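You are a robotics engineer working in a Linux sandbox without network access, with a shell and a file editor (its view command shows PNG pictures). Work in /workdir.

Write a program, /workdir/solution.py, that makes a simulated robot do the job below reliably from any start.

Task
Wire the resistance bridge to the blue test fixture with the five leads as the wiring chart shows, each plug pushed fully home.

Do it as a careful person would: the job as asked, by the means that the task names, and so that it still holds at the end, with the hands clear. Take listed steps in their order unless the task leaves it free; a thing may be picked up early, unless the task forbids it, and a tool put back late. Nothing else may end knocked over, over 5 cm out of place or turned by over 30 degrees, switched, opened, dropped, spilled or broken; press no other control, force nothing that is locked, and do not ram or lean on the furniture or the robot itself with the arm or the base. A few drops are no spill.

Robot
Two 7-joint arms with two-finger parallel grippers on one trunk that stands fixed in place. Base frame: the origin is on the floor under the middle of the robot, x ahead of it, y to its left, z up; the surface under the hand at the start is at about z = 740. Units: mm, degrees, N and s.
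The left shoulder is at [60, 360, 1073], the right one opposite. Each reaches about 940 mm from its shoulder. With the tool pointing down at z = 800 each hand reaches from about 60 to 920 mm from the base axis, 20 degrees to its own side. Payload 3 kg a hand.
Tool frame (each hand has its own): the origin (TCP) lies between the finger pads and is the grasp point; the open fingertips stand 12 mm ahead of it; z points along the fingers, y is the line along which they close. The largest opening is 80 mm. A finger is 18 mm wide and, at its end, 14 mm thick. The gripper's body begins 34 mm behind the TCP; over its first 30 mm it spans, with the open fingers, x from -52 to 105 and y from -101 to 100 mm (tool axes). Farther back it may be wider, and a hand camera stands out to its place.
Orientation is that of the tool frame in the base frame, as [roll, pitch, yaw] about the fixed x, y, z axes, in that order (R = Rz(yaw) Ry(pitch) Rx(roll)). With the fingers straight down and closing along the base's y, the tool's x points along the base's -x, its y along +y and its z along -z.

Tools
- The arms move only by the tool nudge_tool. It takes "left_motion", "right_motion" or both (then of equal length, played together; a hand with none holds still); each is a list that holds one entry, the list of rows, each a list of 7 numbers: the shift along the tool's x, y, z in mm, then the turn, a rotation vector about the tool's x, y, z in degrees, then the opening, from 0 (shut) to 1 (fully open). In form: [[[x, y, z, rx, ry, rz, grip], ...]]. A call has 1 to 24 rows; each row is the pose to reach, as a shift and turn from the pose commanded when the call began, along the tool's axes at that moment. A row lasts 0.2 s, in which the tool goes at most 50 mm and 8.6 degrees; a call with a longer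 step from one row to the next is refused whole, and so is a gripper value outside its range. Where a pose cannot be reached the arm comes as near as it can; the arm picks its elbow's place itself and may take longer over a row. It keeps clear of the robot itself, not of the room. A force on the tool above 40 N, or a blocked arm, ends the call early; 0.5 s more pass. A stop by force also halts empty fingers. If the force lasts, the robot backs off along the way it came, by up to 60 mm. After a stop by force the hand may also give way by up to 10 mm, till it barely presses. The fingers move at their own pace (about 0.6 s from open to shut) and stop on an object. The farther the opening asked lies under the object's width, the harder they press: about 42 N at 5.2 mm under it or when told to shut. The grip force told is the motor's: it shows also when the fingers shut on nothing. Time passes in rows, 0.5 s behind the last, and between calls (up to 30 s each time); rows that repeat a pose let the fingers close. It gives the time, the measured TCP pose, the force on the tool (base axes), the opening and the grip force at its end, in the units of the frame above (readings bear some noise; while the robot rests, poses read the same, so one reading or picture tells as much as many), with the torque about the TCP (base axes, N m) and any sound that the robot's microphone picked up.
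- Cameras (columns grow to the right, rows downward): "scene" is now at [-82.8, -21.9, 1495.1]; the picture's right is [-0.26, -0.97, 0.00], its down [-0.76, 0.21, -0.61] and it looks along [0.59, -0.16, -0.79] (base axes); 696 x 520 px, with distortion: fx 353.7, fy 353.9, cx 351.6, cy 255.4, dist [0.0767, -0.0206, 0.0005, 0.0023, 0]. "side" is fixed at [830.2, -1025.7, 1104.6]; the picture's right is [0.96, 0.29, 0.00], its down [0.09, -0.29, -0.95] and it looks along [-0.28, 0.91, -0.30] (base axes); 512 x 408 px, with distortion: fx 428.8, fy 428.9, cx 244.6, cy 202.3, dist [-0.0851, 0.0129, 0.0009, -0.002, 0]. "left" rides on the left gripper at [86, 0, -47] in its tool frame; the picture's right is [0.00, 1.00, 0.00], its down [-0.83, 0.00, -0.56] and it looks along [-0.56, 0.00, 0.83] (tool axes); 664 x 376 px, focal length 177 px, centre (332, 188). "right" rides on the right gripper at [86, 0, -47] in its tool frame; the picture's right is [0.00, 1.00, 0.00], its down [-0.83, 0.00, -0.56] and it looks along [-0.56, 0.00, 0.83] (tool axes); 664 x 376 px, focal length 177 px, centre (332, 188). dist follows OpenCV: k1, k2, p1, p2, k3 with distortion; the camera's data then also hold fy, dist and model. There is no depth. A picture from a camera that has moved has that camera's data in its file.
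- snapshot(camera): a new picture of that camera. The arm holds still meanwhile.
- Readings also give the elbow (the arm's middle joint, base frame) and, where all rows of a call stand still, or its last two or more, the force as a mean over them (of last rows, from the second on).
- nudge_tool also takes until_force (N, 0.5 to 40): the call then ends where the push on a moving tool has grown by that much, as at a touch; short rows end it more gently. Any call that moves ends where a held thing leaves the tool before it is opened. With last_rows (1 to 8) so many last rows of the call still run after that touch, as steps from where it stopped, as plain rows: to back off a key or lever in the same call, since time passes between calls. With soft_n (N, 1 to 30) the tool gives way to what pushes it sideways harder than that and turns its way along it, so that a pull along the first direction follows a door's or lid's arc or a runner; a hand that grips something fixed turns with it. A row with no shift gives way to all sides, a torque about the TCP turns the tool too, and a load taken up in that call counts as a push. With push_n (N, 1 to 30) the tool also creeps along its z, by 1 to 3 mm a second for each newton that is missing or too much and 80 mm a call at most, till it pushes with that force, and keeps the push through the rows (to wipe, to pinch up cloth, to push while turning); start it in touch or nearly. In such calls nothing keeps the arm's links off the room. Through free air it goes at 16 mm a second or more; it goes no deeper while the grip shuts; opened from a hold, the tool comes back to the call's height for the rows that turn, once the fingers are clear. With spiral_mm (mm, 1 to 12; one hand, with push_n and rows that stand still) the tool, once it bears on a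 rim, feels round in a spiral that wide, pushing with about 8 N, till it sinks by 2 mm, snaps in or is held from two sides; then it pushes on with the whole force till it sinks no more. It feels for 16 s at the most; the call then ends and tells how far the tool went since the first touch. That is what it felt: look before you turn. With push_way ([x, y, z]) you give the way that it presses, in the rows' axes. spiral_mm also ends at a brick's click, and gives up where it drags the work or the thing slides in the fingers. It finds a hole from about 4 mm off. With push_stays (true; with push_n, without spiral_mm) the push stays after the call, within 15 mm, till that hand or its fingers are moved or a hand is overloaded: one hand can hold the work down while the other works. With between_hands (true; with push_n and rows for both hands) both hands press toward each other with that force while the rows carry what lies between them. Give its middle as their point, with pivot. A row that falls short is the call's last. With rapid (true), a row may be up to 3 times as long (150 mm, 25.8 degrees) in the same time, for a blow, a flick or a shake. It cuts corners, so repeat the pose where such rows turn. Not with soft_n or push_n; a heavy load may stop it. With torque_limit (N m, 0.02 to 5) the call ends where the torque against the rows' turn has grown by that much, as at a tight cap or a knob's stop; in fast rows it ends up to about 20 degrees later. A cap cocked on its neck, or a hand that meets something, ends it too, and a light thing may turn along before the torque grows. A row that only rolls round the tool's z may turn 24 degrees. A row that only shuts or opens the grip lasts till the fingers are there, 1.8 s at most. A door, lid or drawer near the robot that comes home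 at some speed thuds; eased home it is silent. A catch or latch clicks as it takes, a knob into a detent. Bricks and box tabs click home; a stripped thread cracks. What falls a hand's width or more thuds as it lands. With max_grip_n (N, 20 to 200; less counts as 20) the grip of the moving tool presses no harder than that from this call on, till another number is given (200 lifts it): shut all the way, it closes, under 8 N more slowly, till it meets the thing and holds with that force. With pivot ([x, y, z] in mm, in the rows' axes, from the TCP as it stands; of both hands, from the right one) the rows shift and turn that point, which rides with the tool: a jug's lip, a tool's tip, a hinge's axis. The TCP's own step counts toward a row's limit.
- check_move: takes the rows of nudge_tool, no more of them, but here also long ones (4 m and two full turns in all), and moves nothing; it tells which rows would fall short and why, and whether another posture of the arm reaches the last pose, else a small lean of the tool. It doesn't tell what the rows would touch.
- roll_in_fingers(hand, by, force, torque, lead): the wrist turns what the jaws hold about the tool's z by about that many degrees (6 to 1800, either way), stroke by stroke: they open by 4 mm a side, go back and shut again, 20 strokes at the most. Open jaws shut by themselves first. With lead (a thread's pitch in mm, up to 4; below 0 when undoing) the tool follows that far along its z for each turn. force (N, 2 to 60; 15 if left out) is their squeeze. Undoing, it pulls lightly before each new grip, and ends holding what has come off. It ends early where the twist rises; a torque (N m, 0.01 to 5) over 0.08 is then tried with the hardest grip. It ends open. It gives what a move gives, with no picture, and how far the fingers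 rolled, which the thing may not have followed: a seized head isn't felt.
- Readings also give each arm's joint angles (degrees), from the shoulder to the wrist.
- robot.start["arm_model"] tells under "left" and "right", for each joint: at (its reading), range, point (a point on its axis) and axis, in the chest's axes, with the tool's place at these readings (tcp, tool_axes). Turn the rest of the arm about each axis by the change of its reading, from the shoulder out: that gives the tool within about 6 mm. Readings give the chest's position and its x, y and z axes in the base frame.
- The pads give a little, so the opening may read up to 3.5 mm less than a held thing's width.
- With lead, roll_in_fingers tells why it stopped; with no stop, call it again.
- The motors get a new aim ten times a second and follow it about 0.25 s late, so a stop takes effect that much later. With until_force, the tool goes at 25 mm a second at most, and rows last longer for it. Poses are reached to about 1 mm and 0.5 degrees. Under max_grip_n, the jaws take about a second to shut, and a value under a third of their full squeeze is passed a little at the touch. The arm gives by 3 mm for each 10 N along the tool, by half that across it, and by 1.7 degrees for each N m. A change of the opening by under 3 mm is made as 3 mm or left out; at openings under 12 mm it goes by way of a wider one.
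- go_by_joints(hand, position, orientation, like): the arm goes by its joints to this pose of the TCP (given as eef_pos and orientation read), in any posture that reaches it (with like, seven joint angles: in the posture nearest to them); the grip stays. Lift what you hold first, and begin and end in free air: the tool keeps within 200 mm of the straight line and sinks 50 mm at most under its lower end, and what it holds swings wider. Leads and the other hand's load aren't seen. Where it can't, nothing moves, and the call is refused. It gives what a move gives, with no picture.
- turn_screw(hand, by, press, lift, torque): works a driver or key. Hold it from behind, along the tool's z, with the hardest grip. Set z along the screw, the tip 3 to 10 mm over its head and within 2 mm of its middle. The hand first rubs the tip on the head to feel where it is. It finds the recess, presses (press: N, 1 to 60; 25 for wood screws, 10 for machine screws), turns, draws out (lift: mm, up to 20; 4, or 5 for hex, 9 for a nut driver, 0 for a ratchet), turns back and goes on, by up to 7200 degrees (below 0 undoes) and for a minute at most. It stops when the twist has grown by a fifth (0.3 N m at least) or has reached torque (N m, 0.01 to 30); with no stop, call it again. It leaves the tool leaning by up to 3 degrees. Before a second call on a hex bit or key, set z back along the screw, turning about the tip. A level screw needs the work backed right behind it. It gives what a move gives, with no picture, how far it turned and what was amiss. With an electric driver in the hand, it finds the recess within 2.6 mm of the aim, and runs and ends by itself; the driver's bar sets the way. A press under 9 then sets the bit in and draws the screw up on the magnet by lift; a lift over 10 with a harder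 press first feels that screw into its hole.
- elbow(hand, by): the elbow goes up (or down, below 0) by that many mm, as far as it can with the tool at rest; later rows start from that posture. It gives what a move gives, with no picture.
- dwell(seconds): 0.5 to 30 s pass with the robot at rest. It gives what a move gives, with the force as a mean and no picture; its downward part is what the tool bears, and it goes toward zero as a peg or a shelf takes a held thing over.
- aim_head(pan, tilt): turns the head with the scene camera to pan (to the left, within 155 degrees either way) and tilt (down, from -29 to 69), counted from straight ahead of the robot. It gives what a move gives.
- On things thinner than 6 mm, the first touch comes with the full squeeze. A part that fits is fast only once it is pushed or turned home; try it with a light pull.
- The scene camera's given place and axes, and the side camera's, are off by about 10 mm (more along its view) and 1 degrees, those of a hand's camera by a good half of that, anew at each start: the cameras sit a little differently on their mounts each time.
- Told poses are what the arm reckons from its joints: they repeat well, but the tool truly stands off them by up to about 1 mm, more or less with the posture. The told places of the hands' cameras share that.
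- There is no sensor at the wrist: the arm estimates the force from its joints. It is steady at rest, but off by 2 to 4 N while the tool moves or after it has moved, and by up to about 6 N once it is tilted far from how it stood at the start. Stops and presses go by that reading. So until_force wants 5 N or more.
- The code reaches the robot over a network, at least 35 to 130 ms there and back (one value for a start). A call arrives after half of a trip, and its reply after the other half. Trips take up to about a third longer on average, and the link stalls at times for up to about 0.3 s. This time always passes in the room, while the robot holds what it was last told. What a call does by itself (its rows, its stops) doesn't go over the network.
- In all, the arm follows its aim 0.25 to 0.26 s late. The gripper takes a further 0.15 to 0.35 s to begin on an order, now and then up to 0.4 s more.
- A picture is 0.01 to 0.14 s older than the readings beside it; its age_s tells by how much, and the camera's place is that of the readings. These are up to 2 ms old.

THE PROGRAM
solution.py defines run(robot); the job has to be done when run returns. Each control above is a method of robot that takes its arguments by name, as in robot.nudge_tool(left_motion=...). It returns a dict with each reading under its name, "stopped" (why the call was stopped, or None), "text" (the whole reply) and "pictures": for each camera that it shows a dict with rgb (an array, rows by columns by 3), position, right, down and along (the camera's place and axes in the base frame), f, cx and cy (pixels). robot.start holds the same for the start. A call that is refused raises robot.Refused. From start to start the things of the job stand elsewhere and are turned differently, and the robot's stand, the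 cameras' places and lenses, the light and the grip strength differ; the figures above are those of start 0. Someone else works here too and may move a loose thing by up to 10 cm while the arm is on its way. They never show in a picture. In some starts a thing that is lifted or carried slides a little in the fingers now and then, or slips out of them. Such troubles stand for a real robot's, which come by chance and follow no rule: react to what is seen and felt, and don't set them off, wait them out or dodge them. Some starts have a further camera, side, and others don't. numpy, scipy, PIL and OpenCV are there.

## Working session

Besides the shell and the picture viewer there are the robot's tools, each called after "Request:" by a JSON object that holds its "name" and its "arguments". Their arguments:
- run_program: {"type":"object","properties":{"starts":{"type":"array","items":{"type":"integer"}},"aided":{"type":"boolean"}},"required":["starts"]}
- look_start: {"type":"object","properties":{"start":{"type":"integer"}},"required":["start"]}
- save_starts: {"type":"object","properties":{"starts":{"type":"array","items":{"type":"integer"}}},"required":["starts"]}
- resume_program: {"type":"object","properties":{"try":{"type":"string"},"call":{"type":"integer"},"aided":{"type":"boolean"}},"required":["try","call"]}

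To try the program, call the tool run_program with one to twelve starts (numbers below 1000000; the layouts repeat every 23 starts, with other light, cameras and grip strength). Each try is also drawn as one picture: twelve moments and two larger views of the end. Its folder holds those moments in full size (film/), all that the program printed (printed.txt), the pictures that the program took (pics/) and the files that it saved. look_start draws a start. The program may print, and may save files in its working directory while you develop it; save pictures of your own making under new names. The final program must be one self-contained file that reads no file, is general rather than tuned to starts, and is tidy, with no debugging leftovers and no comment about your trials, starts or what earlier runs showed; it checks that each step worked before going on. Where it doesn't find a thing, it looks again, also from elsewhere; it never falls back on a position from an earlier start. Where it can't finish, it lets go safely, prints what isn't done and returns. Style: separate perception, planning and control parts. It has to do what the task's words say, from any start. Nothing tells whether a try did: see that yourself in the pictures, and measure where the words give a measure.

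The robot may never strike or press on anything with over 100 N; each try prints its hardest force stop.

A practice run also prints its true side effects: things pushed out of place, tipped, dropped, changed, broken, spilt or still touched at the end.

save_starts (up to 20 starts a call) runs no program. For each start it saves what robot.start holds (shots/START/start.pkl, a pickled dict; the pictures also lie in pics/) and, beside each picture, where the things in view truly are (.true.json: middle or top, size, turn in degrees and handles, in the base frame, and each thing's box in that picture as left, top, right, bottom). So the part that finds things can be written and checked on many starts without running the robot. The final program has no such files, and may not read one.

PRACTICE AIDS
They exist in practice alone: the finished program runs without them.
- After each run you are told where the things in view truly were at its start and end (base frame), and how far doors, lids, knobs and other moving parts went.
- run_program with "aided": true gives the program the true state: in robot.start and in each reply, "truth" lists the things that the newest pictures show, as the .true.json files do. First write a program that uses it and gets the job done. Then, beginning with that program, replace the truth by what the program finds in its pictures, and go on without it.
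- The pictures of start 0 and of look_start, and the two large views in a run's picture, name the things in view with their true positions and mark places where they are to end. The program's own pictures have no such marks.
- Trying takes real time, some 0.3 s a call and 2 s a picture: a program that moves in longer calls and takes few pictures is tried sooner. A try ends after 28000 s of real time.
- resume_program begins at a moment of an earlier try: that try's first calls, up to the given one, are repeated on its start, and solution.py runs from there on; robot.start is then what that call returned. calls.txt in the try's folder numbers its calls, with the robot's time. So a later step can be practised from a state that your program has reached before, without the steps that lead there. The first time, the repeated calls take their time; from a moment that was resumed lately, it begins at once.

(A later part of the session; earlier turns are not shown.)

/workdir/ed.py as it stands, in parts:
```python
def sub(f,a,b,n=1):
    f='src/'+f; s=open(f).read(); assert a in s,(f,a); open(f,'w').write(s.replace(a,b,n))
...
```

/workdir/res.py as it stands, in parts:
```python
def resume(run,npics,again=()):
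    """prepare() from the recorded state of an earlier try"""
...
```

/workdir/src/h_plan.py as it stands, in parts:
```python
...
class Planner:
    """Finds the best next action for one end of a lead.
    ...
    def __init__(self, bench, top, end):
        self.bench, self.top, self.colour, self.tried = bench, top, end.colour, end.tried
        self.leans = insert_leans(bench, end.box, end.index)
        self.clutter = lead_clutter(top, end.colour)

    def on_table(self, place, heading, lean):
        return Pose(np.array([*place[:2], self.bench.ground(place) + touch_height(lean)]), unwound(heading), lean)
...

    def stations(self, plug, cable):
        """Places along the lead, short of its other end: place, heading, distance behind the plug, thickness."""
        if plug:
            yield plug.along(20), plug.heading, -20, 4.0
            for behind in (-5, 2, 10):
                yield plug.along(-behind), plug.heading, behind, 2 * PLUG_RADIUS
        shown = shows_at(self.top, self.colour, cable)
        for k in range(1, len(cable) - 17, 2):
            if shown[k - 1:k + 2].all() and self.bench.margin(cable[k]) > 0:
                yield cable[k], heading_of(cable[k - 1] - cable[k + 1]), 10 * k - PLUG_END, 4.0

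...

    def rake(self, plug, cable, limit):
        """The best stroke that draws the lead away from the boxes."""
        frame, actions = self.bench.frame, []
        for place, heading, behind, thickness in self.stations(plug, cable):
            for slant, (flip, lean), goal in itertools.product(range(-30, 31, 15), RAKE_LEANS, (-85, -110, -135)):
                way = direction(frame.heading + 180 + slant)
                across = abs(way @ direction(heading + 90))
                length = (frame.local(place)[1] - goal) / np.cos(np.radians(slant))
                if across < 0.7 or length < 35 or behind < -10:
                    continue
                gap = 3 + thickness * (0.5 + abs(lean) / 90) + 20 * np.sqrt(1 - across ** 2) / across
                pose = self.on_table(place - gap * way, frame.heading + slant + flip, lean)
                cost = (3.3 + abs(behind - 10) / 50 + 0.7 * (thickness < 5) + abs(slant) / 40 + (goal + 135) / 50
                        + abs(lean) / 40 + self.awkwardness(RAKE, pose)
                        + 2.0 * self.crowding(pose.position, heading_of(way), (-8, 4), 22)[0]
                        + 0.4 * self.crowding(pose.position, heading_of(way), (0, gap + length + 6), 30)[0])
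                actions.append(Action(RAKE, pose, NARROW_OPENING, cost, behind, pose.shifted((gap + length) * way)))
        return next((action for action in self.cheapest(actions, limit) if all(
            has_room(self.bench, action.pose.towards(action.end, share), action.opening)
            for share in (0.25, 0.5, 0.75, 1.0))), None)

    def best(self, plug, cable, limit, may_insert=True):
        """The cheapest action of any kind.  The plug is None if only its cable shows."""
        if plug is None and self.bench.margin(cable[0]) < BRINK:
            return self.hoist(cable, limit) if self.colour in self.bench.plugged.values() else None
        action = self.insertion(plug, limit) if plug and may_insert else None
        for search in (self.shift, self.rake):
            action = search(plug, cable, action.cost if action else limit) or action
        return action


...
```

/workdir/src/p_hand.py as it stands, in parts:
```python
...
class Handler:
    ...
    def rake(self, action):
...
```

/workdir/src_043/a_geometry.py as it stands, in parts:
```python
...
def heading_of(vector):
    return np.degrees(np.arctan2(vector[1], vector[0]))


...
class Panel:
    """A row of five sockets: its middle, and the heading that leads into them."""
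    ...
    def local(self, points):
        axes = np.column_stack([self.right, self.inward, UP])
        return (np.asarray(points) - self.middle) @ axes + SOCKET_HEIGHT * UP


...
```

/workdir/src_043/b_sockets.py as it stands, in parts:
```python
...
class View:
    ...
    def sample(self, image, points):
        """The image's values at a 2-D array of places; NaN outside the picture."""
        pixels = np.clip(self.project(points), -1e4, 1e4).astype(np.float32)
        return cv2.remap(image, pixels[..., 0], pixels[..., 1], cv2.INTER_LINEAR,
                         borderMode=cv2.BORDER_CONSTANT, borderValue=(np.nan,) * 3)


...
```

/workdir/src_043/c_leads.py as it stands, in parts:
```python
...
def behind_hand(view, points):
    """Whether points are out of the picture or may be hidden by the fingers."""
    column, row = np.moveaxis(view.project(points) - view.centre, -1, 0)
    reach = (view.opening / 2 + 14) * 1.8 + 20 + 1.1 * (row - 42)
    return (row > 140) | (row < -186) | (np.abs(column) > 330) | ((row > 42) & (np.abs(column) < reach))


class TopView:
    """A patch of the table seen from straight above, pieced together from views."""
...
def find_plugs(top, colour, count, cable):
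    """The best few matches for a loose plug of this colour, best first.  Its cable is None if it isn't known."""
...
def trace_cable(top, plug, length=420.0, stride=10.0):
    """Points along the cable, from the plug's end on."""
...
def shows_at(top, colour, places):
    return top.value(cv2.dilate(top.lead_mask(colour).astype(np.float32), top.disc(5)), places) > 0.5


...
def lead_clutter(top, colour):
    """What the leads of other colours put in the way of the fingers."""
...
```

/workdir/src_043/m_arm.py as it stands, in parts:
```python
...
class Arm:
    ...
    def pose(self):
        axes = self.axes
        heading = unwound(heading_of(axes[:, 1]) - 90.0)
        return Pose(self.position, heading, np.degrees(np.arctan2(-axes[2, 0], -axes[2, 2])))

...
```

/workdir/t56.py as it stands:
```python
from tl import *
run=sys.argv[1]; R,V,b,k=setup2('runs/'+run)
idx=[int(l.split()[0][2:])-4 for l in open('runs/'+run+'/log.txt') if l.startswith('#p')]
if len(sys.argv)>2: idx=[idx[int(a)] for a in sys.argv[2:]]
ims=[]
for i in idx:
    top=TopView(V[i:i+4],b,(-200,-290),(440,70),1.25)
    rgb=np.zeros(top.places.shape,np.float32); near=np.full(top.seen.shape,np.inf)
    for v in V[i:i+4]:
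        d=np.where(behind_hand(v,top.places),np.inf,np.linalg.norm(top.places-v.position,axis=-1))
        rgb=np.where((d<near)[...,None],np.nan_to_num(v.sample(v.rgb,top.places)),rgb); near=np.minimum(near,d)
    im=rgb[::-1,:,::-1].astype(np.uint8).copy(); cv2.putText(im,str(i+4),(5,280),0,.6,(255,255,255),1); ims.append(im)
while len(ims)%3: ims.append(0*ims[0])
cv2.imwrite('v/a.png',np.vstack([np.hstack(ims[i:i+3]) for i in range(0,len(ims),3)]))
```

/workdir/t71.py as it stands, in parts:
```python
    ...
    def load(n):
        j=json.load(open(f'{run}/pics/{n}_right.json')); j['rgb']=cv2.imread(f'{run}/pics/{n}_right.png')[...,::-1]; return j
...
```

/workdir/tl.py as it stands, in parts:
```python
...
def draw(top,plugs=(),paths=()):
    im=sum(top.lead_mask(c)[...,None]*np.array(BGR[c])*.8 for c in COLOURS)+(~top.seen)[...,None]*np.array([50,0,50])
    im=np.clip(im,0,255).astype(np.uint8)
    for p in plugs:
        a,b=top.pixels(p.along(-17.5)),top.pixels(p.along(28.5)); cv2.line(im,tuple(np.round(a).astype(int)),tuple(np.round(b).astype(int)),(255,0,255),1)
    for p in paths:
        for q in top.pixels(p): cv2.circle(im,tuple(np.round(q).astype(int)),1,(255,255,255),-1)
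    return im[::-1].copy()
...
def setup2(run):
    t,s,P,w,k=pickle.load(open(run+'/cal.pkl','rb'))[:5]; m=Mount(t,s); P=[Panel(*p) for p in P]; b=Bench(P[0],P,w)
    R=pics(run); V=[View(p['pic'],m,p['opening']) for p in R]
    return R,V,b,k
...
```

```bash
cd /workdir; grep -c tipping runs/049_*/log.txt | tr '\n' ' '; echo; for d in runs/049_*; do grep -A3 "tipping" $d/log.txt | grep -v "push \|follow\|hangs\|^--" | cut -c1-90 | sed "s/^/${d: -3} /"; done | head -70; grep -h "lengths" runs/049_*/log.txt | tr -d '\n'; echo; grep -A1 withdrawn runs/049_*/log.txt | grep withdrawn | cut -c11-80
```

```text
runs/049_start268/log.txt:1 runs/049_start269/log.txt:3 runs/049_start271/log.txt:0 runs/049_start272/log.txt:0 runs/049_start273/log.txt:1 runs/049_start274/log.txt:0 runs/049_start275/log.txt:1 runs/049_start276/log.txt:2 runs/049_start277/log.txt:1 runs/049_start278/log.txt:0 runs/049_start279/log.txt:0 runs/049_start280/log.txt:0 
268     tipping 70.0 [0. 0. 0.]
268     enter 0.0 [ 0.8 12.4 -0.3] aim -1.2 False
269     tipping 70.0 [0. 0. 0.]
269     enter 0.0 [-0.   6.9 -0.2] aim -0.4 False
269     tipping 70.0 [0. 0. 0.]
269     enter 0.0 [ 0.1 12.3  0. ] aim -0.6 False
269     tipping 70.0 [0. 0. 0.]
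269     enter 0.0 [-0.2  6.8  0.2] aim -0.6 False
273     tipping 70.0 [0. 0. 0.]
273     enter 0.0 [ 0.5  0.1 -0.7] aim 0.5 False
273     spiral [ 0.2 11.6  2.3] it sank and bears a False
275     tipping 70.0 [0. 0. 0.]
275     enter 0.0 [ 1.4 12.2 -0.6] aim 0.6 False
276     tipping 70.0 [0. 0. 0.]
276     enter 0.0 [ 0.3  8.9 -0.1] aim 0.5 False
276     tipping 70.0 [0. 0. 0.]
276     enter 0.0 [ 0.4 12.2 -0. ] aim 0.7 False
277     tipping 70.0 [0. 0. 0.]
277     enter 0.0 [ 0.2 12.7  0.1] aim 0.2 False
   lengths [28.5 30.  30.  30.  30. ]   lengths [29.5 30.  29.5 29.5 30. ]   lengths [29.5 30.  31.  31.  30. ]   lengths [29. 30. 30. 31. 29.]   lengths [30.5 30.5 29.5 26.  28. ]   lengths [29.5 30.5 29.5 29.  30.5]   lengths [31.  31.5 30.5 30.  29.5]   lengths [28.5 30.5 30.  29.5 29.5]   lengths [30.  31.5 31.  30.  31. ]   lengths [29.  30.5 32.5 30.5 30.5]   lengths [29.  30.  30.  29.  29.5]   lengths [31.  31.  30.  31.5 29. ]   lengths [32.5 31.  31.5 31.  31. ]   lengths [29.  30.  29.  30.5 28.5]   lengths [30.5 31.5 31.  27.5 31. ]   lengths [29.  29.5 29.5 31.  29.5]   lengths [30.5 31.  31.5 30.5 30.5]   lengths [32.  32.  31.5 31.  31. ]   lengths [30.5 31.  31.5 30.5 32. ]   lengths [29.  30.5 31.  31.  30. ]   lengths [30.  30.5 31.  26.  30. ]   lengths [29.5 31.  28.  32.  30. ]   lengths [30.5 30.5 31.5 31.  28.5]   lengths [30.5 31.5 31.  30.5 31. ]
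tart268/log.txt:    withdrawn False 1.1483041400798173 11.9
tart271/log.txt:    withdrawn False 2.2166558003090113 11.9
tart271/log.txt:    withdrawn True 13.612591416243085 11.7
tart273/log.txt:    withdrawn False -0.49391750624526803 11.8
tart275/log.txt:    withdrawn False -1.414369379468394 11.6
tart275/log.txt:    withdrawn True 1.211774845343116 11.9
tart275/log.txt:    withdrawn True 0.20935427289582123 11.9
tart276/log.txt:    withdrawn False 0.5653339558934221 12.0
tart277/log.txt:    withdrawn False 0.14061553859477186 12.0
tart279/log.txt:    withdrawn False 3.2521135127042715 11.6
```

```bash
cd /workdir && grep -n "^#p\|MISHAP\|plug (\|plug None\|  insert\|  shift\|  rake" runs/049_start276/log.txt | cut -c1-120 | awk '/green lead to socket 3/{f=1} f' | head -70; python t56.py 049_start276 2>/dev/null; python -c "
import cv2;i=cv2.imread('v/a.png');print(i.shape)"
```

```text
136:#p94 c464 the green lead to socket 3 of the bridge t=781
137:   plug (array([-94.3, -26.1]), 131, '0.89') 
139:   MISHAP there is no way to take it just now
143:#p103 c484 the green lead to socket 3 of the bridge t=809
144:   plug (array([-94.5, -26.2]), 132, '0.88') 
146:   MISHAP there is no way to take it just now
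150:#p112 c505 the green lead to socket 3 of the bridge t=840
151:   plug (array([-94.8, -26.2]), 132, '0.89') 
153:   MISHAP there is no way to take it just now
158:#p123 c533 the blue lead to socket 3 of the fixture t=886
159:   plug (array([ 339.9, -128.9]), -17, '0.91') 
163:   insert 0.0 beh 10 hd -17 lean 26 op 25 [ 331.1 -133.5] None
176:#p132 c578 the green lead to socket 3 of the bridge t=958
177:   plug (array([-94.1, -26.3]), 132, '0.89') 
179:   MISHAP there is no way to take it just now
184:#p141 c599 the green lead to socket 3 of the bridge t=985
185:   plug (array([-94.5, -26.2]), 132, '0.85') 
186:   MISHAP there is no way to take it just now
191:#p150 c620 the green lead to socket 3 of the bridge t=1016
192:   plug (array([-94.5, -26.3]), 131, '0.88') 
193:   MISHAP there is no way to take it just now
198:#p159 c641 the green lead to socket 3 of the bridge t=1046
199:   plug (array([-94.8, -26.3]), 132, '0.89') 
200:   MISHAP there is no way to take it just now
205:#p168 c662 the green lead to socket 3 of the bridge t=1077
206:   plug (array([-94.5, -26.5]), 131, '0.88') 
207:   MISHAP there is no way to take it just now
211:#p177 c683 the yellow lead to socket 2 of the bridge t=1107
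212:   plug (array([ -74.6, -156.7]), 92, '0.86') 
214:   shift 2.9 beh -5 hd 92 lean 0 op 22 [ -78.3 -153.4] (array([ -65.1, -134.2]), 100)
218:#p184 c713 the yellow lead to socket 2 of the bridge t=1156
219:   plug (array([ -62.2, -136.6]), 87, '0.87') 
223:   insert 0.0 beh 10 hd 87 lean 21 op 25 [ -55.4 -143.9] None
246:#p193 c765 the green lead to socket 3 of the bridge t=1240
247:   plug (array([-94.6, -26.5]), 132, '0.88') 
249:   MISHAP there is no way to take it just now
253:#p202 c785 the black lead to socket 4 of the fixture t=1270
254:   plug (array([ 439.1, -220.8]), -65, '0.88') 
258:   insert 0.0 beh 10 hd -65 lean 26 op 25 [ 430.1 -217.6] None
282:#p211 c843 the green lead to socket 3 of the bridge t=1364
283:   plug (array([-94.5, -26.4]), 131, '0.89') 
285:   MISHAP there is no way to take it just now
289:#p220 c864 the red lead to socket 1 of the bridge t=1393
290:   plug (array([ -87.3, -185.2]), 135, '0.88') 
294:   insert 0.0 beh 10 hd 135 lean 26 op 25 [ -77.3 -185. ] None
321:   MISHAP the plug didn't go home
325:#p229 c925 the red lead to socket 1 of the bridge t=1484
337:#p236 c955 the green lead to socket 3 of the bridge t=1518
338:   plug None 
339:   rake 10.6 beh 238 hd -135 lean -46 op 14 [123.9 -36.6] (array([ 123.9, -135. ]), -135)
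341:    raked [-0.3  0.2  0. ] [2.2 0.2 1.2] None
342:#p243 c984 the green lead to socket 3 of the bridge t=1573
343:   plug (array([-68.3, -36.5]), 100, '0.78') 
345:   rake 7.0 beh 98 hd 44 lean 26 op 14 [ 15.5 -70.5] (array([  15.5, -135. ]), 44)
347:    raked [ 0.4  0.3 -0.3] [ 2.2  1.5 -1.7] None
348:#p248 c1005 the green lead to socket 3 of the bridge t=1610
349:   plug (array([-64.4, -40.9]), 98, '0.75') 
351:   shift 7.4 beh 58 hd -108 lean -25 op 23 [-16.5 -74.5] (array([ -18.8, -147.5]), -39)
355:#p255 c1037 the green lead to socket 3 of the bridge t=1672
356:   plug (array([ -77.7, -132.6]), 118, '0.84') 
360:   insert 0.0 beh 10 hd 119 lean 13 op 25 [ -68.4 -135.3] None
377:#p264 c1083 the green lead to socket 5 of the fixture t=1752
378:   plug (array([317. , -79.3]), -60, '0.89') 
380:   rake 4.3 beh -5 hd 44 lean 26 op 14 [321.8 -61.8] (array([ 321.8, -135. ]), 44)
382:    raked [-0.1 -0.4 -0.2] [ 1.5  0.8 -0.2] None
383:#p269 c1104 the green lead to socket 5 of the fixture t=1788
384:   plug (array([ 297.5, -147.1]), -92, '0.90') 
388:   insert 0.0 beh 10 hd -92 lean 26 op 25 [ 291.1 -140. ] None
(3168, 1536, 3)
```

```bash
cd /workdir && cat > t68.py <<'E'
from tl import *
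run,i=sys.argv[1],int(sys.argv[2]); R,V,b,k=setup2('runs/'+run)
with open('runs/'+run+'/state.pkl','rb') as f:
    while True:
        st=pickle.load(f)
        if st[0]==i: break
b.panels=[Panel(*p) for p in st[2]]; b.plugged=st[3]; print(b.plugged,[r['by'] for r in R[i-4:i+3]])
top=TopView(V[i-4:i+1],b,(-230,-290),(560,90),1.25)
rgb=np.zeros(top.places.shape,np.float32); near=np.full(top.seen.shape,np.inf)
for v in V[i-4:i+1]:
    d=np.where(behind_hand(v,top.places),np.inf,np.linalg.norm(top.places-v.position,axis=-1))
    rgb=np.where((d<near)[...,None],np.nan_to_num(v.sample(v.rgb,top.places)),rgb); near=np.minimum(near,d)
P=find_plugs(top,sys.argv[3],3,None); C=[trace_cable(top,p) for p in P[:2]]
for p,c in zip(P,C): print(b.frame.local(p.middle),p.score,len(c),b.frame.local(c[-1]))
cv2.imwrite('v/a.png',np.hstack([rgb[::-1,:,::-1].astype(np.uint8),draw(top,P,C)]))
E
python t68.py 049_start276 94 green; sed -n 195,236p src/c_leads.py; awk '/green lead to socket 5/{f=1} f' runs/049_start271/log.txt | grep -v "follow\|hangs" | tail -75 | cut -c1-100 | awk 'NR%2==0 || !/push/'
```

```text
{(0, 4): 'black', (1, 0): 'yellow', (0, 3): 'blue', (1, 1): 'red'} [['look', 'look_down'], ['look', 'look_down'], ['look', 'look_down'], ['look', 'look_down'], ['look', 'look_down'], ['shed', 'release'], ['shed', 'release']]
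[420.5 -55.    6.5] 0.8906923532485962 43 [-24.7 -28.5   6.5]
[-94.3 -26.    6.5] 0.8818724155426025 43 [350.6 -54.6   6.5]

def find_plugs(top, colour, count, cable):
    """The best few matches for a loose plug of this colour, best first.  Its cable is None if it isn't known."""
    guesses = itertools.chain(guesses_by_body(top, colour, count + 3), guesses_by_pin(top, colour),
                              guesses_by_cable(colour, cable))
    plugs = []
    for plug in sorted((weighed(refine_plug([top], guess), cable) for guess in guesses), key=lambda plug: -plug.score):
        on_table = (top.frame.local(plug.middle)[:2] > (TABLE_LEFT, TABLE_EDGE)).all()
        if on_table and all(np.linalg.norm(plug.middle - better.middle) > 18 for better in plugs):
            plugs.append(plug)
    return plugs[:count]


def trace_cable(top, plug, length=420.0, stride=10.0):
    """Points along the cable, from the plug's end on."""
    share = cv2.GaussianBlur(top.lead_mask(plug.colour).astype(np.float32), (0, 0), 1.5 / top.step)
    bends = np.arange(-24.0, 24.1, 3.0)
    paths = plug.along(PLUG_END)[None, None]
    headings, scores = np.array([plug.heading + 180.0]), np.zeros(1)
    for _ in range(int(length / stride)):
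        turns = (headings[:, None] + bends).ravel()
        parents = np.repeat(np.arange(len(paths)), len(bends))
        steps = stride * direction(turns)
        probes = paths[parents, -1][:, None] + steps[:, None] * np.array([0.33, 0.67, 1.0])[:, None]
        gains = scores[parents] + top.value(share, probes).mean(axis=1) - np.tile((bends / 35) ** 2, len(paths))
        order = np.argsort(-gains)
        cells = np.round(np.column_stack([probes[order, -1, :2] / 1.5, turns[order] / 8]))
        keep = order[np.sort(np.unique(cells, axis=0, return_index=True)[1])[:120]]
        paths = np.concatenate([paths[parents[keep]], probes[keep, -1:]], axis=1)
        headings, scores = turns[keep], gains[keep]
    return paths[0]


def shows_at(top, colour, places):
    return top.value(cv2.dilate(top.lead_mask(colour).astype(np.float32), top.disc(5)), places) > 0.5


def cable_end(top, other):
    """Follows a cable from its other plug to where it is last seen, and gives the way back from there."""
    path = trace_cable(top, other, 480.0)
    runs = np.nonzero(np.convolve(shows_at(top, other.colour, path), np.ones(3), "valid") == 3)[0]
    return path[:runs[-1] + 3][::-1] if len(runs) else None
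      rock 1.9 [-0.6  7.5  1.1] 27.9 
      push [ 7.5 -0.6  1.1] [2.8 4.3 3.8] 12.1 0.2 1.8 
      push [ 8.5 -0.6  1.1] [7.4 4.8 4.3] 12.1 0.2 1.7 
      push [11.7 -0.4  1.1] [7.6 6.4 4.5] 12.1 0.3 1.8 
      push [12.9 -0.5  1. ] [9.9 7.3 4.7] 12.1 0.3 1.7 
      push [13.8 -0.5  1.1] [15.9  8.1  5.1] 12.1 0.3 1.5 
      rock 4.4 [-0.2 14.6  1.8] 29.8 
      push [17.4  1.3  1.8] [11.8  2.7  4.6] 12.1 -0.1 4.0 
      push [18.5  1.7  1.9] [17.7  4.   5.2] 12.1 -0.1 4.1 
      rock -0.6 [ 1.6 19.2  1.4] 25.6 
      push [19.3  1.7  1.4] [19.2  4.   5.2] 12.1 -0.1 -0.4 
      rock 6.9 [ 1.5 19.9  3. ] 31.9 
      push [19.9  1.5  3. ] [20.4  4.8  6.7] 12.1 0.1 5.9 
      rock -3.1 [ 1.7 21.  -0.3] 22.9 
      rock 1.9 [ 1.8 21.3  0.1] 26.9 
      push [22.8  2.6  0.3] [15.5  2.   2.9] 12.1 0.2 1.1 
    withdrawn False 2.2166558003090113 11.9
   MISHAP the plug didn't go home
#p182 c861 the green lead to socket 5 of the fixture t=1416
   reseat
    down [-0.1  0.1 -0.5] [0.1 0.1 0.9] False [-127.6  -76.6  117.5   89.   113.    56.1  -87.7]
      push [11.3 -0.1 -0.5] [3.9 2.4 0.2] 11.7 -0.1 -0.2 
      push [11.3 -0.  -0.5] [9.6 3.6 0.8] 11.7 -0.1 -0.3 
      push [11.6  0.2 -0.4] [15.1  6.7  1.8] 11.7 0.0 -0.4 
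      push [14.5  1.3 -0.3] [15.2  4.   1. ] 11.9 -0.2 -0.4 
      push [16.2  2.2 -0.3] [15.4  3.1  0.7] 11.7 -0.4 -0.5 
      rock 2.5 [ 2.2 17.5  0.4] 35.7 
      rock -2.5 [ 2.7 18.6 -1. ] 31.3 
      rock 5.0 [ 3.2 19.3  2.2] 38.2 
      rock -5.0 [ 3.2 20.7 -2.6] 28.8 
      rock 0.0 [ 3.  21.  -1.1] 33.1 
      push [22.1  3.6 -0.6] [16.5  1.2  0.7] 11.9 -0.3 -0.6 
    withdrawn True 13.612591416243085 11.7
   MISHAP the plug didn't go home
#p189 c906 the green lead to socket 5 of the fixture t=1471
   reseat
    down [ 0.1 -0.  -0.2] [0.2 0.8 0.3] False [-127.1  -75.9  117.8   90.2  113.1   55.5  -87.2]
      push [11.5 -0.4 -0.6] [4.4 2.4 0.2] 11.9 0.2 -0.1 
      push [11.6 -0.4 -0.6] [8.6 4.2 0.5] 11.9 0.3 -0.1 
      push [12.  -0.1 -0.6] [15.   6.3  1.6] 11.9 0.4 -0.2 
      push [13.6  0.8 -0.1] [16.9  6.   2.1] 11.7 0.3 -0.3 
      push [16.6  2.1 -0. ] [14.8  2.9  1.4] 11.7 0.2 -0.3 
      rock 2.5 [ 2.1 16.8 -0.2] 35.9 
      rock -2.5 [ 3.  18.9 -1.8] 31.0 
      push [20.   3.1 -2. ] [16.4  0.5 -0.2] 11.9 -0.1 -3.0 
      SHORT  row 4 (row 4: joint 1 at its end (1 is at the shoulder); short by 2.0 mm and 4.0 degree
   lengths [30.5 30.5 29.5 26.  28. ]
inspect 1 ['yellow', 'red', 'blue', 'black', 'green']
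   lengths [29.5 30.5 29.5 29.  30.5]
inspect 0 ['red', 'yellow', 'green', 'blue', 'black']
END wall 3452
```

View /workdir/v/a.png

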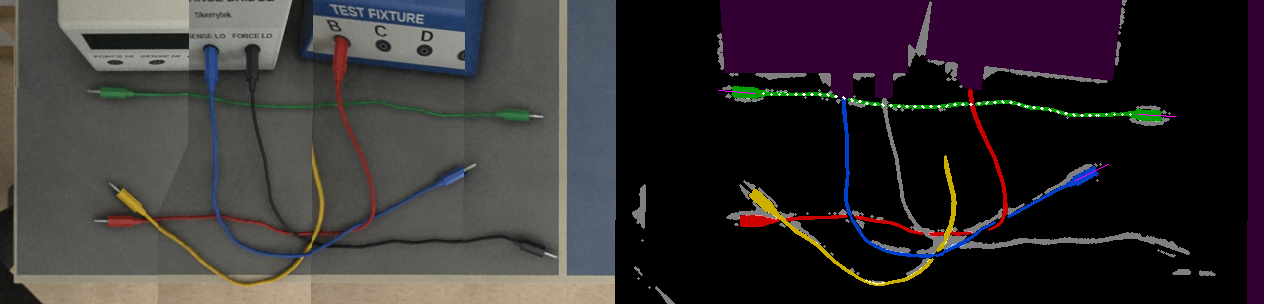

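```bash
cd /workdir && cat lib.py | head -12; cat >> t68.py <<'E'
import lib
class E: colour=sys.argv[3]; box=0; index=2; tried=[]
plug=min(P[:2],key=lambda p:b.frame.local(p.middle)[0]); cable=trace_cable(top,plug)
pl=Planner(b,top,E)
def show(a): print(a and (a.kind,'%.1f'%a.cost,a.behind,b.frame.local(a.pose.position),int(a.pose.heading),a.pose.lean))
t=time.time(); show(pl.best(plug,cable,30)); print(time.time()-t)
for k in range(1,41):
  for fr in (0,.5):
    c=cable[k]+fr*(cable[k+1]-cable[k])
    pl.stations=lambda p,cb:[(c,heading_of(cable[k-1]-cable[k+1]),10*(k+fr)+28.5,4.)]
    a=pl.rake(plug,cable,30)
    if a: print(k+fr,b.frame.local(c)[:2],shows_at(top,E.colour,cable)[k-1:k+2].all(),end=' '); show(a)
E
python t68.py 049_start276 94 green 2>&1 | tail -42 | cut -c1-130 | head -30
```

```text
import glob
def log(*a): pass
for _f in sorted(glob.glob('/workdir/src/[a-y]_*.py')): exec(compile(open(_f).read(),_f,'exec'))
{(0, 4): 'black', (1, 0): 'yellow', (0, 3): 'blue', (1, 1): 'red'} [['look', 'look_down'], ['look', 'look_down'], ['look', 'look_d
[420.5 -55.    6.5] 0.8906923532485962 43 [-24.7 -28.5   6.5]
[-94.3 -26.    6.5] 0.8818724155426025 43 [350.6 -54.6   6.5]
None
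1.0563225746154785
19.5 [127.7 -44.2] True ('rake', '10.8', 223.5, array([127.7, -37. ,  14.8]), -135, -46)
20 [132.7 -44.2] True ('rake', '9.8', 228.5, array([132.7, -37.9,  14.7]), 44, 26)
31.5 [247.2 -39.8] True ('rake', '13.1', 343.5, array([247.2, -29.8,  15. ]), -135, -38)
32 [252.  -41.1] True ('rake', '12.2', 348.5, array([252. , -30. ,  14.7]), 44, 26)
32.5 [256.9 -42.2] True ('rake', '12.1', 353.5, array([256.9, -31.1,  14.7]), 44, 26)
33 [261.8 -43.2] True ('rake', '11.8', 358.5, array([261.8, -32.7,  14.7]), 44, 26)
33.5 [266.7 -44.3] True ('rake', '11.7', 363.5, array([266.7, -33.8,  14.7]), 44, 26)
34 [271.6 -45.3] True ('rake', '11.8', 368.5, array([271.6, -35.9,  14.7]), 44, 26)
34.5 [276.6 -45.9] True ('rake', '11.9', 373.5, array([276.6, -36.5,  14.7]), 44, 26)
35 [281.5 -46.4] True ('rake', '12.0', 378.5, array([281.5, -38.1,  14.7]), 44, 26)
35.5 [286.5 -47. ] True ('rake', '12.5', 383.5, array([286.5, -38.6,  14.7]), 44, 26)
36 [291.5 -47.5] True ('rake', '12.7', 388.5, array([291.5, -37.6,  14.7]), 44, 26)
36.5 [296.3 -48.9] True ('rake', '12.8', 393.5, array([296.3, -38.9,  14.7]), 44, 26)
37 [301.1 -50.2] True ('rake', '12.9', 398.5, array([301.1, -38.5,  14.7]), 44, 26)
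37.5 [305.9 -51.5] True ('rake', '13.0', 403.5, array([305.9, -39.9,  14.7]), 44, 26)
38 [310.8 -52.8] True ('rake', '13.1', 408.5, array([310.8, -42.8,  14.7]), 44, 26)
38.5 [315.7 -53.4] True ('rake', '13.2', 413.5, array([315.7, -43.4,  14.7]), 44, 26)
39 [320.7 -53.9] True ('rake', '13.3', 418.5, array([320.7, -45.5,  14.7]), 44, 26)
39.5 [325.7 -54.4] True ('rake', '13.4', 423.5, array([325.7, -46.1,  14.7]), 44, 26)
40 [330.6 -55. ] True ('rake', '13.5', 428.5, array([330.6, -47.7,  14.7]), 44, 26)
40.5 [335.6 -55. ] True ('rake', '13.7', 433.5, array([335.6, -47.7,  14.7]), 44, 26)
```

```bash
cd /workdir && cat > /tmp/p1.py <<'E'
from ed import *
sub('h_plan.py','''    def stations(self, plug, cable):
        """Places along the lead, short of its other end: place, heading, distance behind the plug, thickness."""
''','''    def stations(self, plug, cable, thorough=False):
        """Places along the lead: place, heading, distance behind the plug, thickness.

        They end well short of the other plug, unless that lies loose and the search is to be thorough.
        """
''')
sub('h_plan.py','''        for k in range(1, len(cable) - 17, 2):
''','''        spare = 3 if thorough and not self.tethered else 17
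        for k in range(1, len(cable) - spare, 1 if thorough else 2):
''')
sub('h_plan.py','''        self.clutter = lead_clutter(top, end.colour)
''','''        self.clutter = lead_clutter(top, end.colour)
        self.tethered = end.colour in bench.plugged.values()
''')
sub('h_plan.py','''if self.colour in self.bench.plugged.values() else None''','''if self.tethered else None''')
sub('h_plan.py','''    def rake(self, plug, cable, limit):''','''    def rake(self, plug, cable, limit, thorough=False):''')
sub('h_plan.py','''        for place, heading, behind, thickness in self.stations(plug, cable):
            for slant''','''        for place, heading, behind, thickness in self.stations(plug, cable, thorough):
            for slant''')
sub('h_plan.py','''action.cost if action else limit) or action
        return action
''','''action.cost if action else limit) or action
        return action or self.rake(plug, cable, limit, thorough=True)
''')
E
PYTHONPATH=. python /tmp/p1.py && cat > e15.py <<'E'
resume('049_start276',94)
E
./mk.sh dbg2.py res.py e15.py
```

```text
(no output)
```

Request:
{"name": "resume_program", "arguments": {"try": "049_start276", "call": 464}}

```text
start 276: the program ran to its end; ended at 1691 s after 573 calls; force stops 0; side effects: none; picture: runs/050_start276/film.png
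truly, at the start (base frame, mm): blue test lead middle [515.0, -334.0, 742.0]; blue banana plug middle [340.0, -147.0, 746.0], turned 43.0 degrees; blue banana plug middle [690.0, -522.0, 746.0], turned 43.0 degrees; red test lead middle [503.0, -242.0, 742.0]; red banana plug middle [311.0, -71.0, 746.0], turned 48.0 degrees; red banana plug middle [694.0, -412.0, 746.0], turned 48.0 degrees; black test lead middle [607.0, -281.0, 744.0]; black banana plug middle [436.0, -99.0, 746.0], turned 32.0 degrees; black banana plug middle [799.0, -446.0, 746.0], turned 41.0 degrees; yellow test lead middle [542.0, -223.0, 743.0]; yellow banana plug middle [347.0, -57.0, 746.0], turned 50.0 degrees; yellow banana plug middle [746.0, -373.0, 747.0], turned 67.0 degrees; green test lead middle [642.0, -186.0, 742.0]; green banana plug middle [471.0, 5.0, 746.0], turned 42.0 degrees; green banana plug middle [813.0, -377.0, 746.0], turned 42.0 degrees; resistance bridge middle [608.0, 11.0, 792.0], turned -45.0 degrees
truly, at the end (base frame, mm): blue test lead middle [552.0, -220.0, 758.0]; blue banana plug middle [576.0, -77.0, 780.0], turned -47.0 degrees; blue banana plug middle [728.0, -225.0, 780.0], turned 129.0 degrees; red test lead middle [519.0, -178.0, 760.0]; red banana plug middle [490.0, 14.0, 780.0], turned -46.0 degrees; red banana plug middle [701.0, -193.0, 780.0], turned 128.0 degrees; black test lead middle [577.0, -257.0, 755.0]; black banana plug middle [605.0, -107.0, 780.0], turned -47.0 degrees; black banana plug middle [754.0, -259.0, 780.0], turned 129.0 degrees; yellow test lead middle [503.0, -169.0, 758.0]; yellow banana plug middle [519.0, -16.0, 780.0], turned -46.0 degrees; yellow banana plug middle [675.0, -160.0, 780.0], turned 129.0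 degrees; green test lead middle [586.0, -239.0, 753.0]; green banana plug middle [548.0, -46.0, 780.0], turned -46.0 degrees; green banana plug middle [780.0, -291.0, 780.0], turned 128.0 degrees; resistance bridge middle [611.0, 14.0, 792.0], turned -46.0 degrees
Setback with the green lead to socket 3 of the bridge: there is no way to take it just now
Setback with the blue lead to socket 3 of the fixture: the fingers shut on nothing
Setback with the blue lead to socket 3 of the fixture: the fingers shut on nothing
Setback with the red lead to socket 1 of the bridge: the plug didn't go home
```

```bash
cd /workdir && grep "^#p\|MISHAP\|plug (\|plug None\|  insert\|  shift\|  rake \|lengths\|tipping" runs/050_start276/log.txt | cut -c1-120 | head -70
```

```text
#p4 c8 the green lead to socket 3 of the bridge t=788
   plug (array([-94.6, -26.1]), 132, '0.90') 
   MISHAP there is no way to take it just now
#p13 c29 the green lead to socket 3 of the bridge t=820
   plug (array([-94.7, -26.1]), 132, '0.88') 
   rake 10.0 beh 228 hd 44 lean 26 op 14 [132.4 -37.6] (array([132.4, -85. ]), 44)
#p18 c50 the green lead to socket 3 of the bridge t=858
   plug (array([-86. , -26.9]), 116, '0.86') 
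   rake 5.6 beh 58 hd 44 lean 26 op 14 [-30.5 -33.7] (array([ -30.5, -135. ]), 44)
#p23 c70 the green lead to socket 3 of the bridge t=898
   plug (array([ -91.3, -133.5]), 129, '0.88') 
   shift 4.1 beh -20 hd 129 lean 0 op 16 [-111.2 -131.5] (array([-105. , -112.6]), 133)
#p30 c99 the green lead to socket 3 of the bridge t=945
   plug (array([ -85.7, -112.5]), 132, '0.89') 
   insert 0.0 beh 10 hd 132 lean 26 op 25 [ -75.3 -113. ] None
    tipping 70.0 [0. 0. 0.]
#p39 c145 the green lead to socket 5 of the fixture t=1020
   plug (array([338.5, -62.5]), -21, '0.91') 
   rake 4.5 beh 10 hd 44 lean 26 op 14 [329.3 -44.5] (array([ 329.3, -110. ]), 44)
#p44 c166 the blue lead to socket 3 of the fixture t=1056
   plug (array([ 345. , -138.1]), -25, '0.91') 
   shift 6.2 beh 98 hd -20 lean 0 op 16 [ 253.9 -175.2] (array([ 257.1, -180.1]), -38)
   MISHAP the fingers shut on nothing
#p53 c193 the blue lead to socket 3 of the fixture t=1101
   plug (array([ 344.5, -137.6]), -26, '0.91') 
   shift 6.4 beh 78 hd -19 lean 0 op 16 [ 271.  -165.2] (array([ 277.5, -181.3]), -35)
   MISHAP the fingers shut on nothing
#p62 c220 the blue lead to socket 3 of the fixture t=1142
   plug (array([ 344.2, -137.1]), -28, '0.91') 
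   shift 6.9 beh 58 hd -22 lean 0 op 16 [ 289.1 -156.4] (array([ 298. , -174.1]), -32)
#p69 c254 the blue lead to socket 3 of the fixture t=1199
   plug (array([ 356.4, -167.6]), -43, '0.91') 
   insert 0.0 beh 10 hd -43 lean 26 op 25 [ 346.4 -167.9] None
#p78 c304 the yellow lead to socket 2 of the bridge t=1280
   plug (array([ -79.1, -157.2]), 88, '0.83') 
   shift 2.5 beh -5 hd 88 lean 0 op 22 [ -82.6 -153.6] (array([ -73.1, -134.1]), 100)
#p85 c334 the yellow lead to socket 2 of the bridge t=1326
   plug (array([ -71.1, -136.7]), 86, '0.84') 
   insert 0.0 beh 10 hd 86 lean 22 op 25 [ -64.1 -144.5] None
    tipping 70.0 [0. 0. 0.]
#p94 c391 the black lead to socket 4 of the fixture t=1417
   plug (array([ 436. , -221.2]), -58, '0.86') 
   insert 0.0 beh 10 hd -58 lean 26 op 25 [ 426.3 -218.9] None
#p103 c439 the red lead to socket 1 of the bridge t=1502
   plug (array([ -95.2, -185.6]), 133, '0.88') 
   insert 0.0 beh 10 hd 133 lean 26 op 25 [ -84.7 -185.9] None
   MISHAP the plug didn't go home
#p112 c495 the red lead to socket 1 of the bridge t=1586
#p119 c525 the green lead to socket 5 of the fixture t=1620
   plug (array([ 360.3, -117.5]), -27, '0.91') 
   insert 0.7 beh 10 hd -37 lean 9 op 28 [ 350.8 -120.7] None
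   lengths [30.5 31.  31.  27.  30. ]
   lengths [30. 30. 30. 31. 30.]
```

```bash
cd /workdir && python final.py && python -c "import solution" && cp solution.py final_051.py && rm -rf src_051 && cp -r src src_051 && diff final_043.py final_051.py
```

```text
2063 lines
998a999
>     crossed: bool = False       # another lead may lie on the plug's pin
1012a1014
>         self.tethered = end.colour in bench.plugged.values()
1056c1058,1059
<         return action and replace(action, plug=plug)
---
>         crossing = self.crowding(plug.middle, plug.heading, (0, PIN_TIP), 2)[0]
>         return action and replace(action, plug=plug, crossed=crossing > 0.1)
1058,1059c1061,1065
<     def stations(self, plug, cable):
<         """Places along the lead, short of its other end: place, heading, distance behind the plug, thickness."""
---
>     def stations(self, plug, cable, thorough=False):
>         """Places along the lead: place, heading, distance behind the plug, thickness.
> 
>         They end well short of the other plug, unless that lies loose and the search is to be thorough.
>         """
1065c1071,1072
<         for k in range(1, len(cable) - 17, 2):
---
>         spare = 3 if thorough and not self.tethered else 17
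>         for k in range(1, len(cable) - spare, 1 if thorough else 2):
1151c1158
<     def rake(self, plug, cable, limit):
---
>     def rake(self, plug, cable, limit, thorough=False):
1154c1161
<         for place, heading, behind, thickness in self.stations(plug, cable):
---
>         for place, heading, behind, thickness in self.stations(plug, cable, thorough):
1175c1182
<             return self.hoist(cable, limit) if self.colour in self.bench.plugged.values() else None
---
>             return self.hoist(cable, limit) if self.tethered else None
1179c1186
<         return action
---
>         return action or self.rake(plug, cable, limit, thorough=True)
1513c1520
< TOUCH_FORCE, PULL_FORCE, DRAG_FORCE, FIRM_PUSH, HARD_PUSH = 7.0, 10.0, 14.0, 17.0, 26.0
---
> TOUCH_FORCE, LIGHT_PULL, PULL_FORCE, DRAG_FORCE, FIRM_PUSH, HARD_PUSH = 7.0, 9.0, 10.0, 14.0, 17.0, 26.0
1514a1522
> TIPPING = (70.0, 62.0, 54.0, 46.0)
1616a1625,1633
>     def tip_down(self):
>         """Points the held plug steeply down, so that a cable slides off its pin and isn't clamped in the socket."""
>         level = self.arm.pose
>         for angle in TIPPING:
>             tipped = within_reach(replace(level, lean=level.lean - angle))
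>             if has_room(self.bench, tipped, self.arm.width):
>                 self.arm.go(tipped, turn=5.0)
>                 return
> 
1679c1696,1699
<         moved = self.lift() and arm.go(replace(front, position=arm.position), front, step=20.0, until_force=DRAG_FORCE)
---
>         moved = self.lift()
>         if moved and action.crossed:
>             self.tip_down()
>         moved = moved and arm.go(replace(front, position=arm.position), front, step=20.0, until_force=DRAG_FORCE)
1697c1717
<             self.withdraw(end)
---
>             self.withdraw(end, LIGHT_PULL)
1699c1719
<         self.push_home(end, hold)
---
>         self.push_home(end, hold, LIGHT_PULL)
1712,1713c1732,1733
<     def reseat(self, end):
<         """Pushes home a plug that has been left in its socket."""
---
>     def reseat(self, end, may_pull):
>         """Pushes home a plug that has been left in its socket.  One that won't go may be pulled out again."""
1717c1737
<         self.push_home(end, hold)
---
>         self.push_home(end, hold, HARD_PUSH if may_pull else LIGHT_PULL)
1731,1735c1751,1758
<     def withdraw(self, end):
<         """Draws the plug back from the panel, or leaves it in its socket if that holds it."""
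<         back = self.arm.pose.shifted(-35 * self.bench.panels[end.box].inward)
<         if not self.arm.go(back, step=2.0, until_force=TOUCH_FORCE + 2):
<             self.release()
---
>     def withdraw(self, end, pull):
>         """Draws the plug back from the panel, or leaves it in its socket if that holds it against this pull."""
>         arm, inward = self.arm, self.bench.panels[end.box].inward
>         for distance in (24.0, 11.0):
>             moved = arm.go(arm.pose.shifted(-distance * inward), step=2.0, until_force=pull)
>             if not moved or (arm.force - self.rest_force) @ inward > LIGHT_PULL:
>                 self.release()
>                 return
1754,1755c1777,1778
<     def push_home(self, end, hold):
<         """Pushes an entered plug till it snaps in, and lets go of it.
---
>     def push_home(self, end, hold, pull):
>         """Pushes an entered plug till it snaps in, and lets go of it; if it won't, draws it back with this pull.
1772c1795
<             self.withdraw(end)
---
>             self.withdraw(end, pull)
1797c1820
< MAX_ROUNDS, MAX_SETBACKS, MAX_RESCUES, MAX_DRAWS, PATIENCE = 80, 14, 4, 4, 3
---
> MAX_ROUNDS, MAX_SETBACKS, MAX_RESCUES, MAX_DRAWS, PATIENCE, LAST_TRIES = 80, 14, 4, 4, 3, 2
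1915c1938
<             self.handler.reseat(end)
---
>             self.handler.reseat(end, may_pull=end.setbacks < MAX_SETBACKS - LAST_TRIES)
2013c2036
<                     end.at_socket, end.setbacks = True, max(end.setbacks, MAX_SETBACKS - 2)
---
>                     end.at_socket, end.setbacks = True, max(end.setbacks, MAX_SETBACKS - LAST_TRIES)
```

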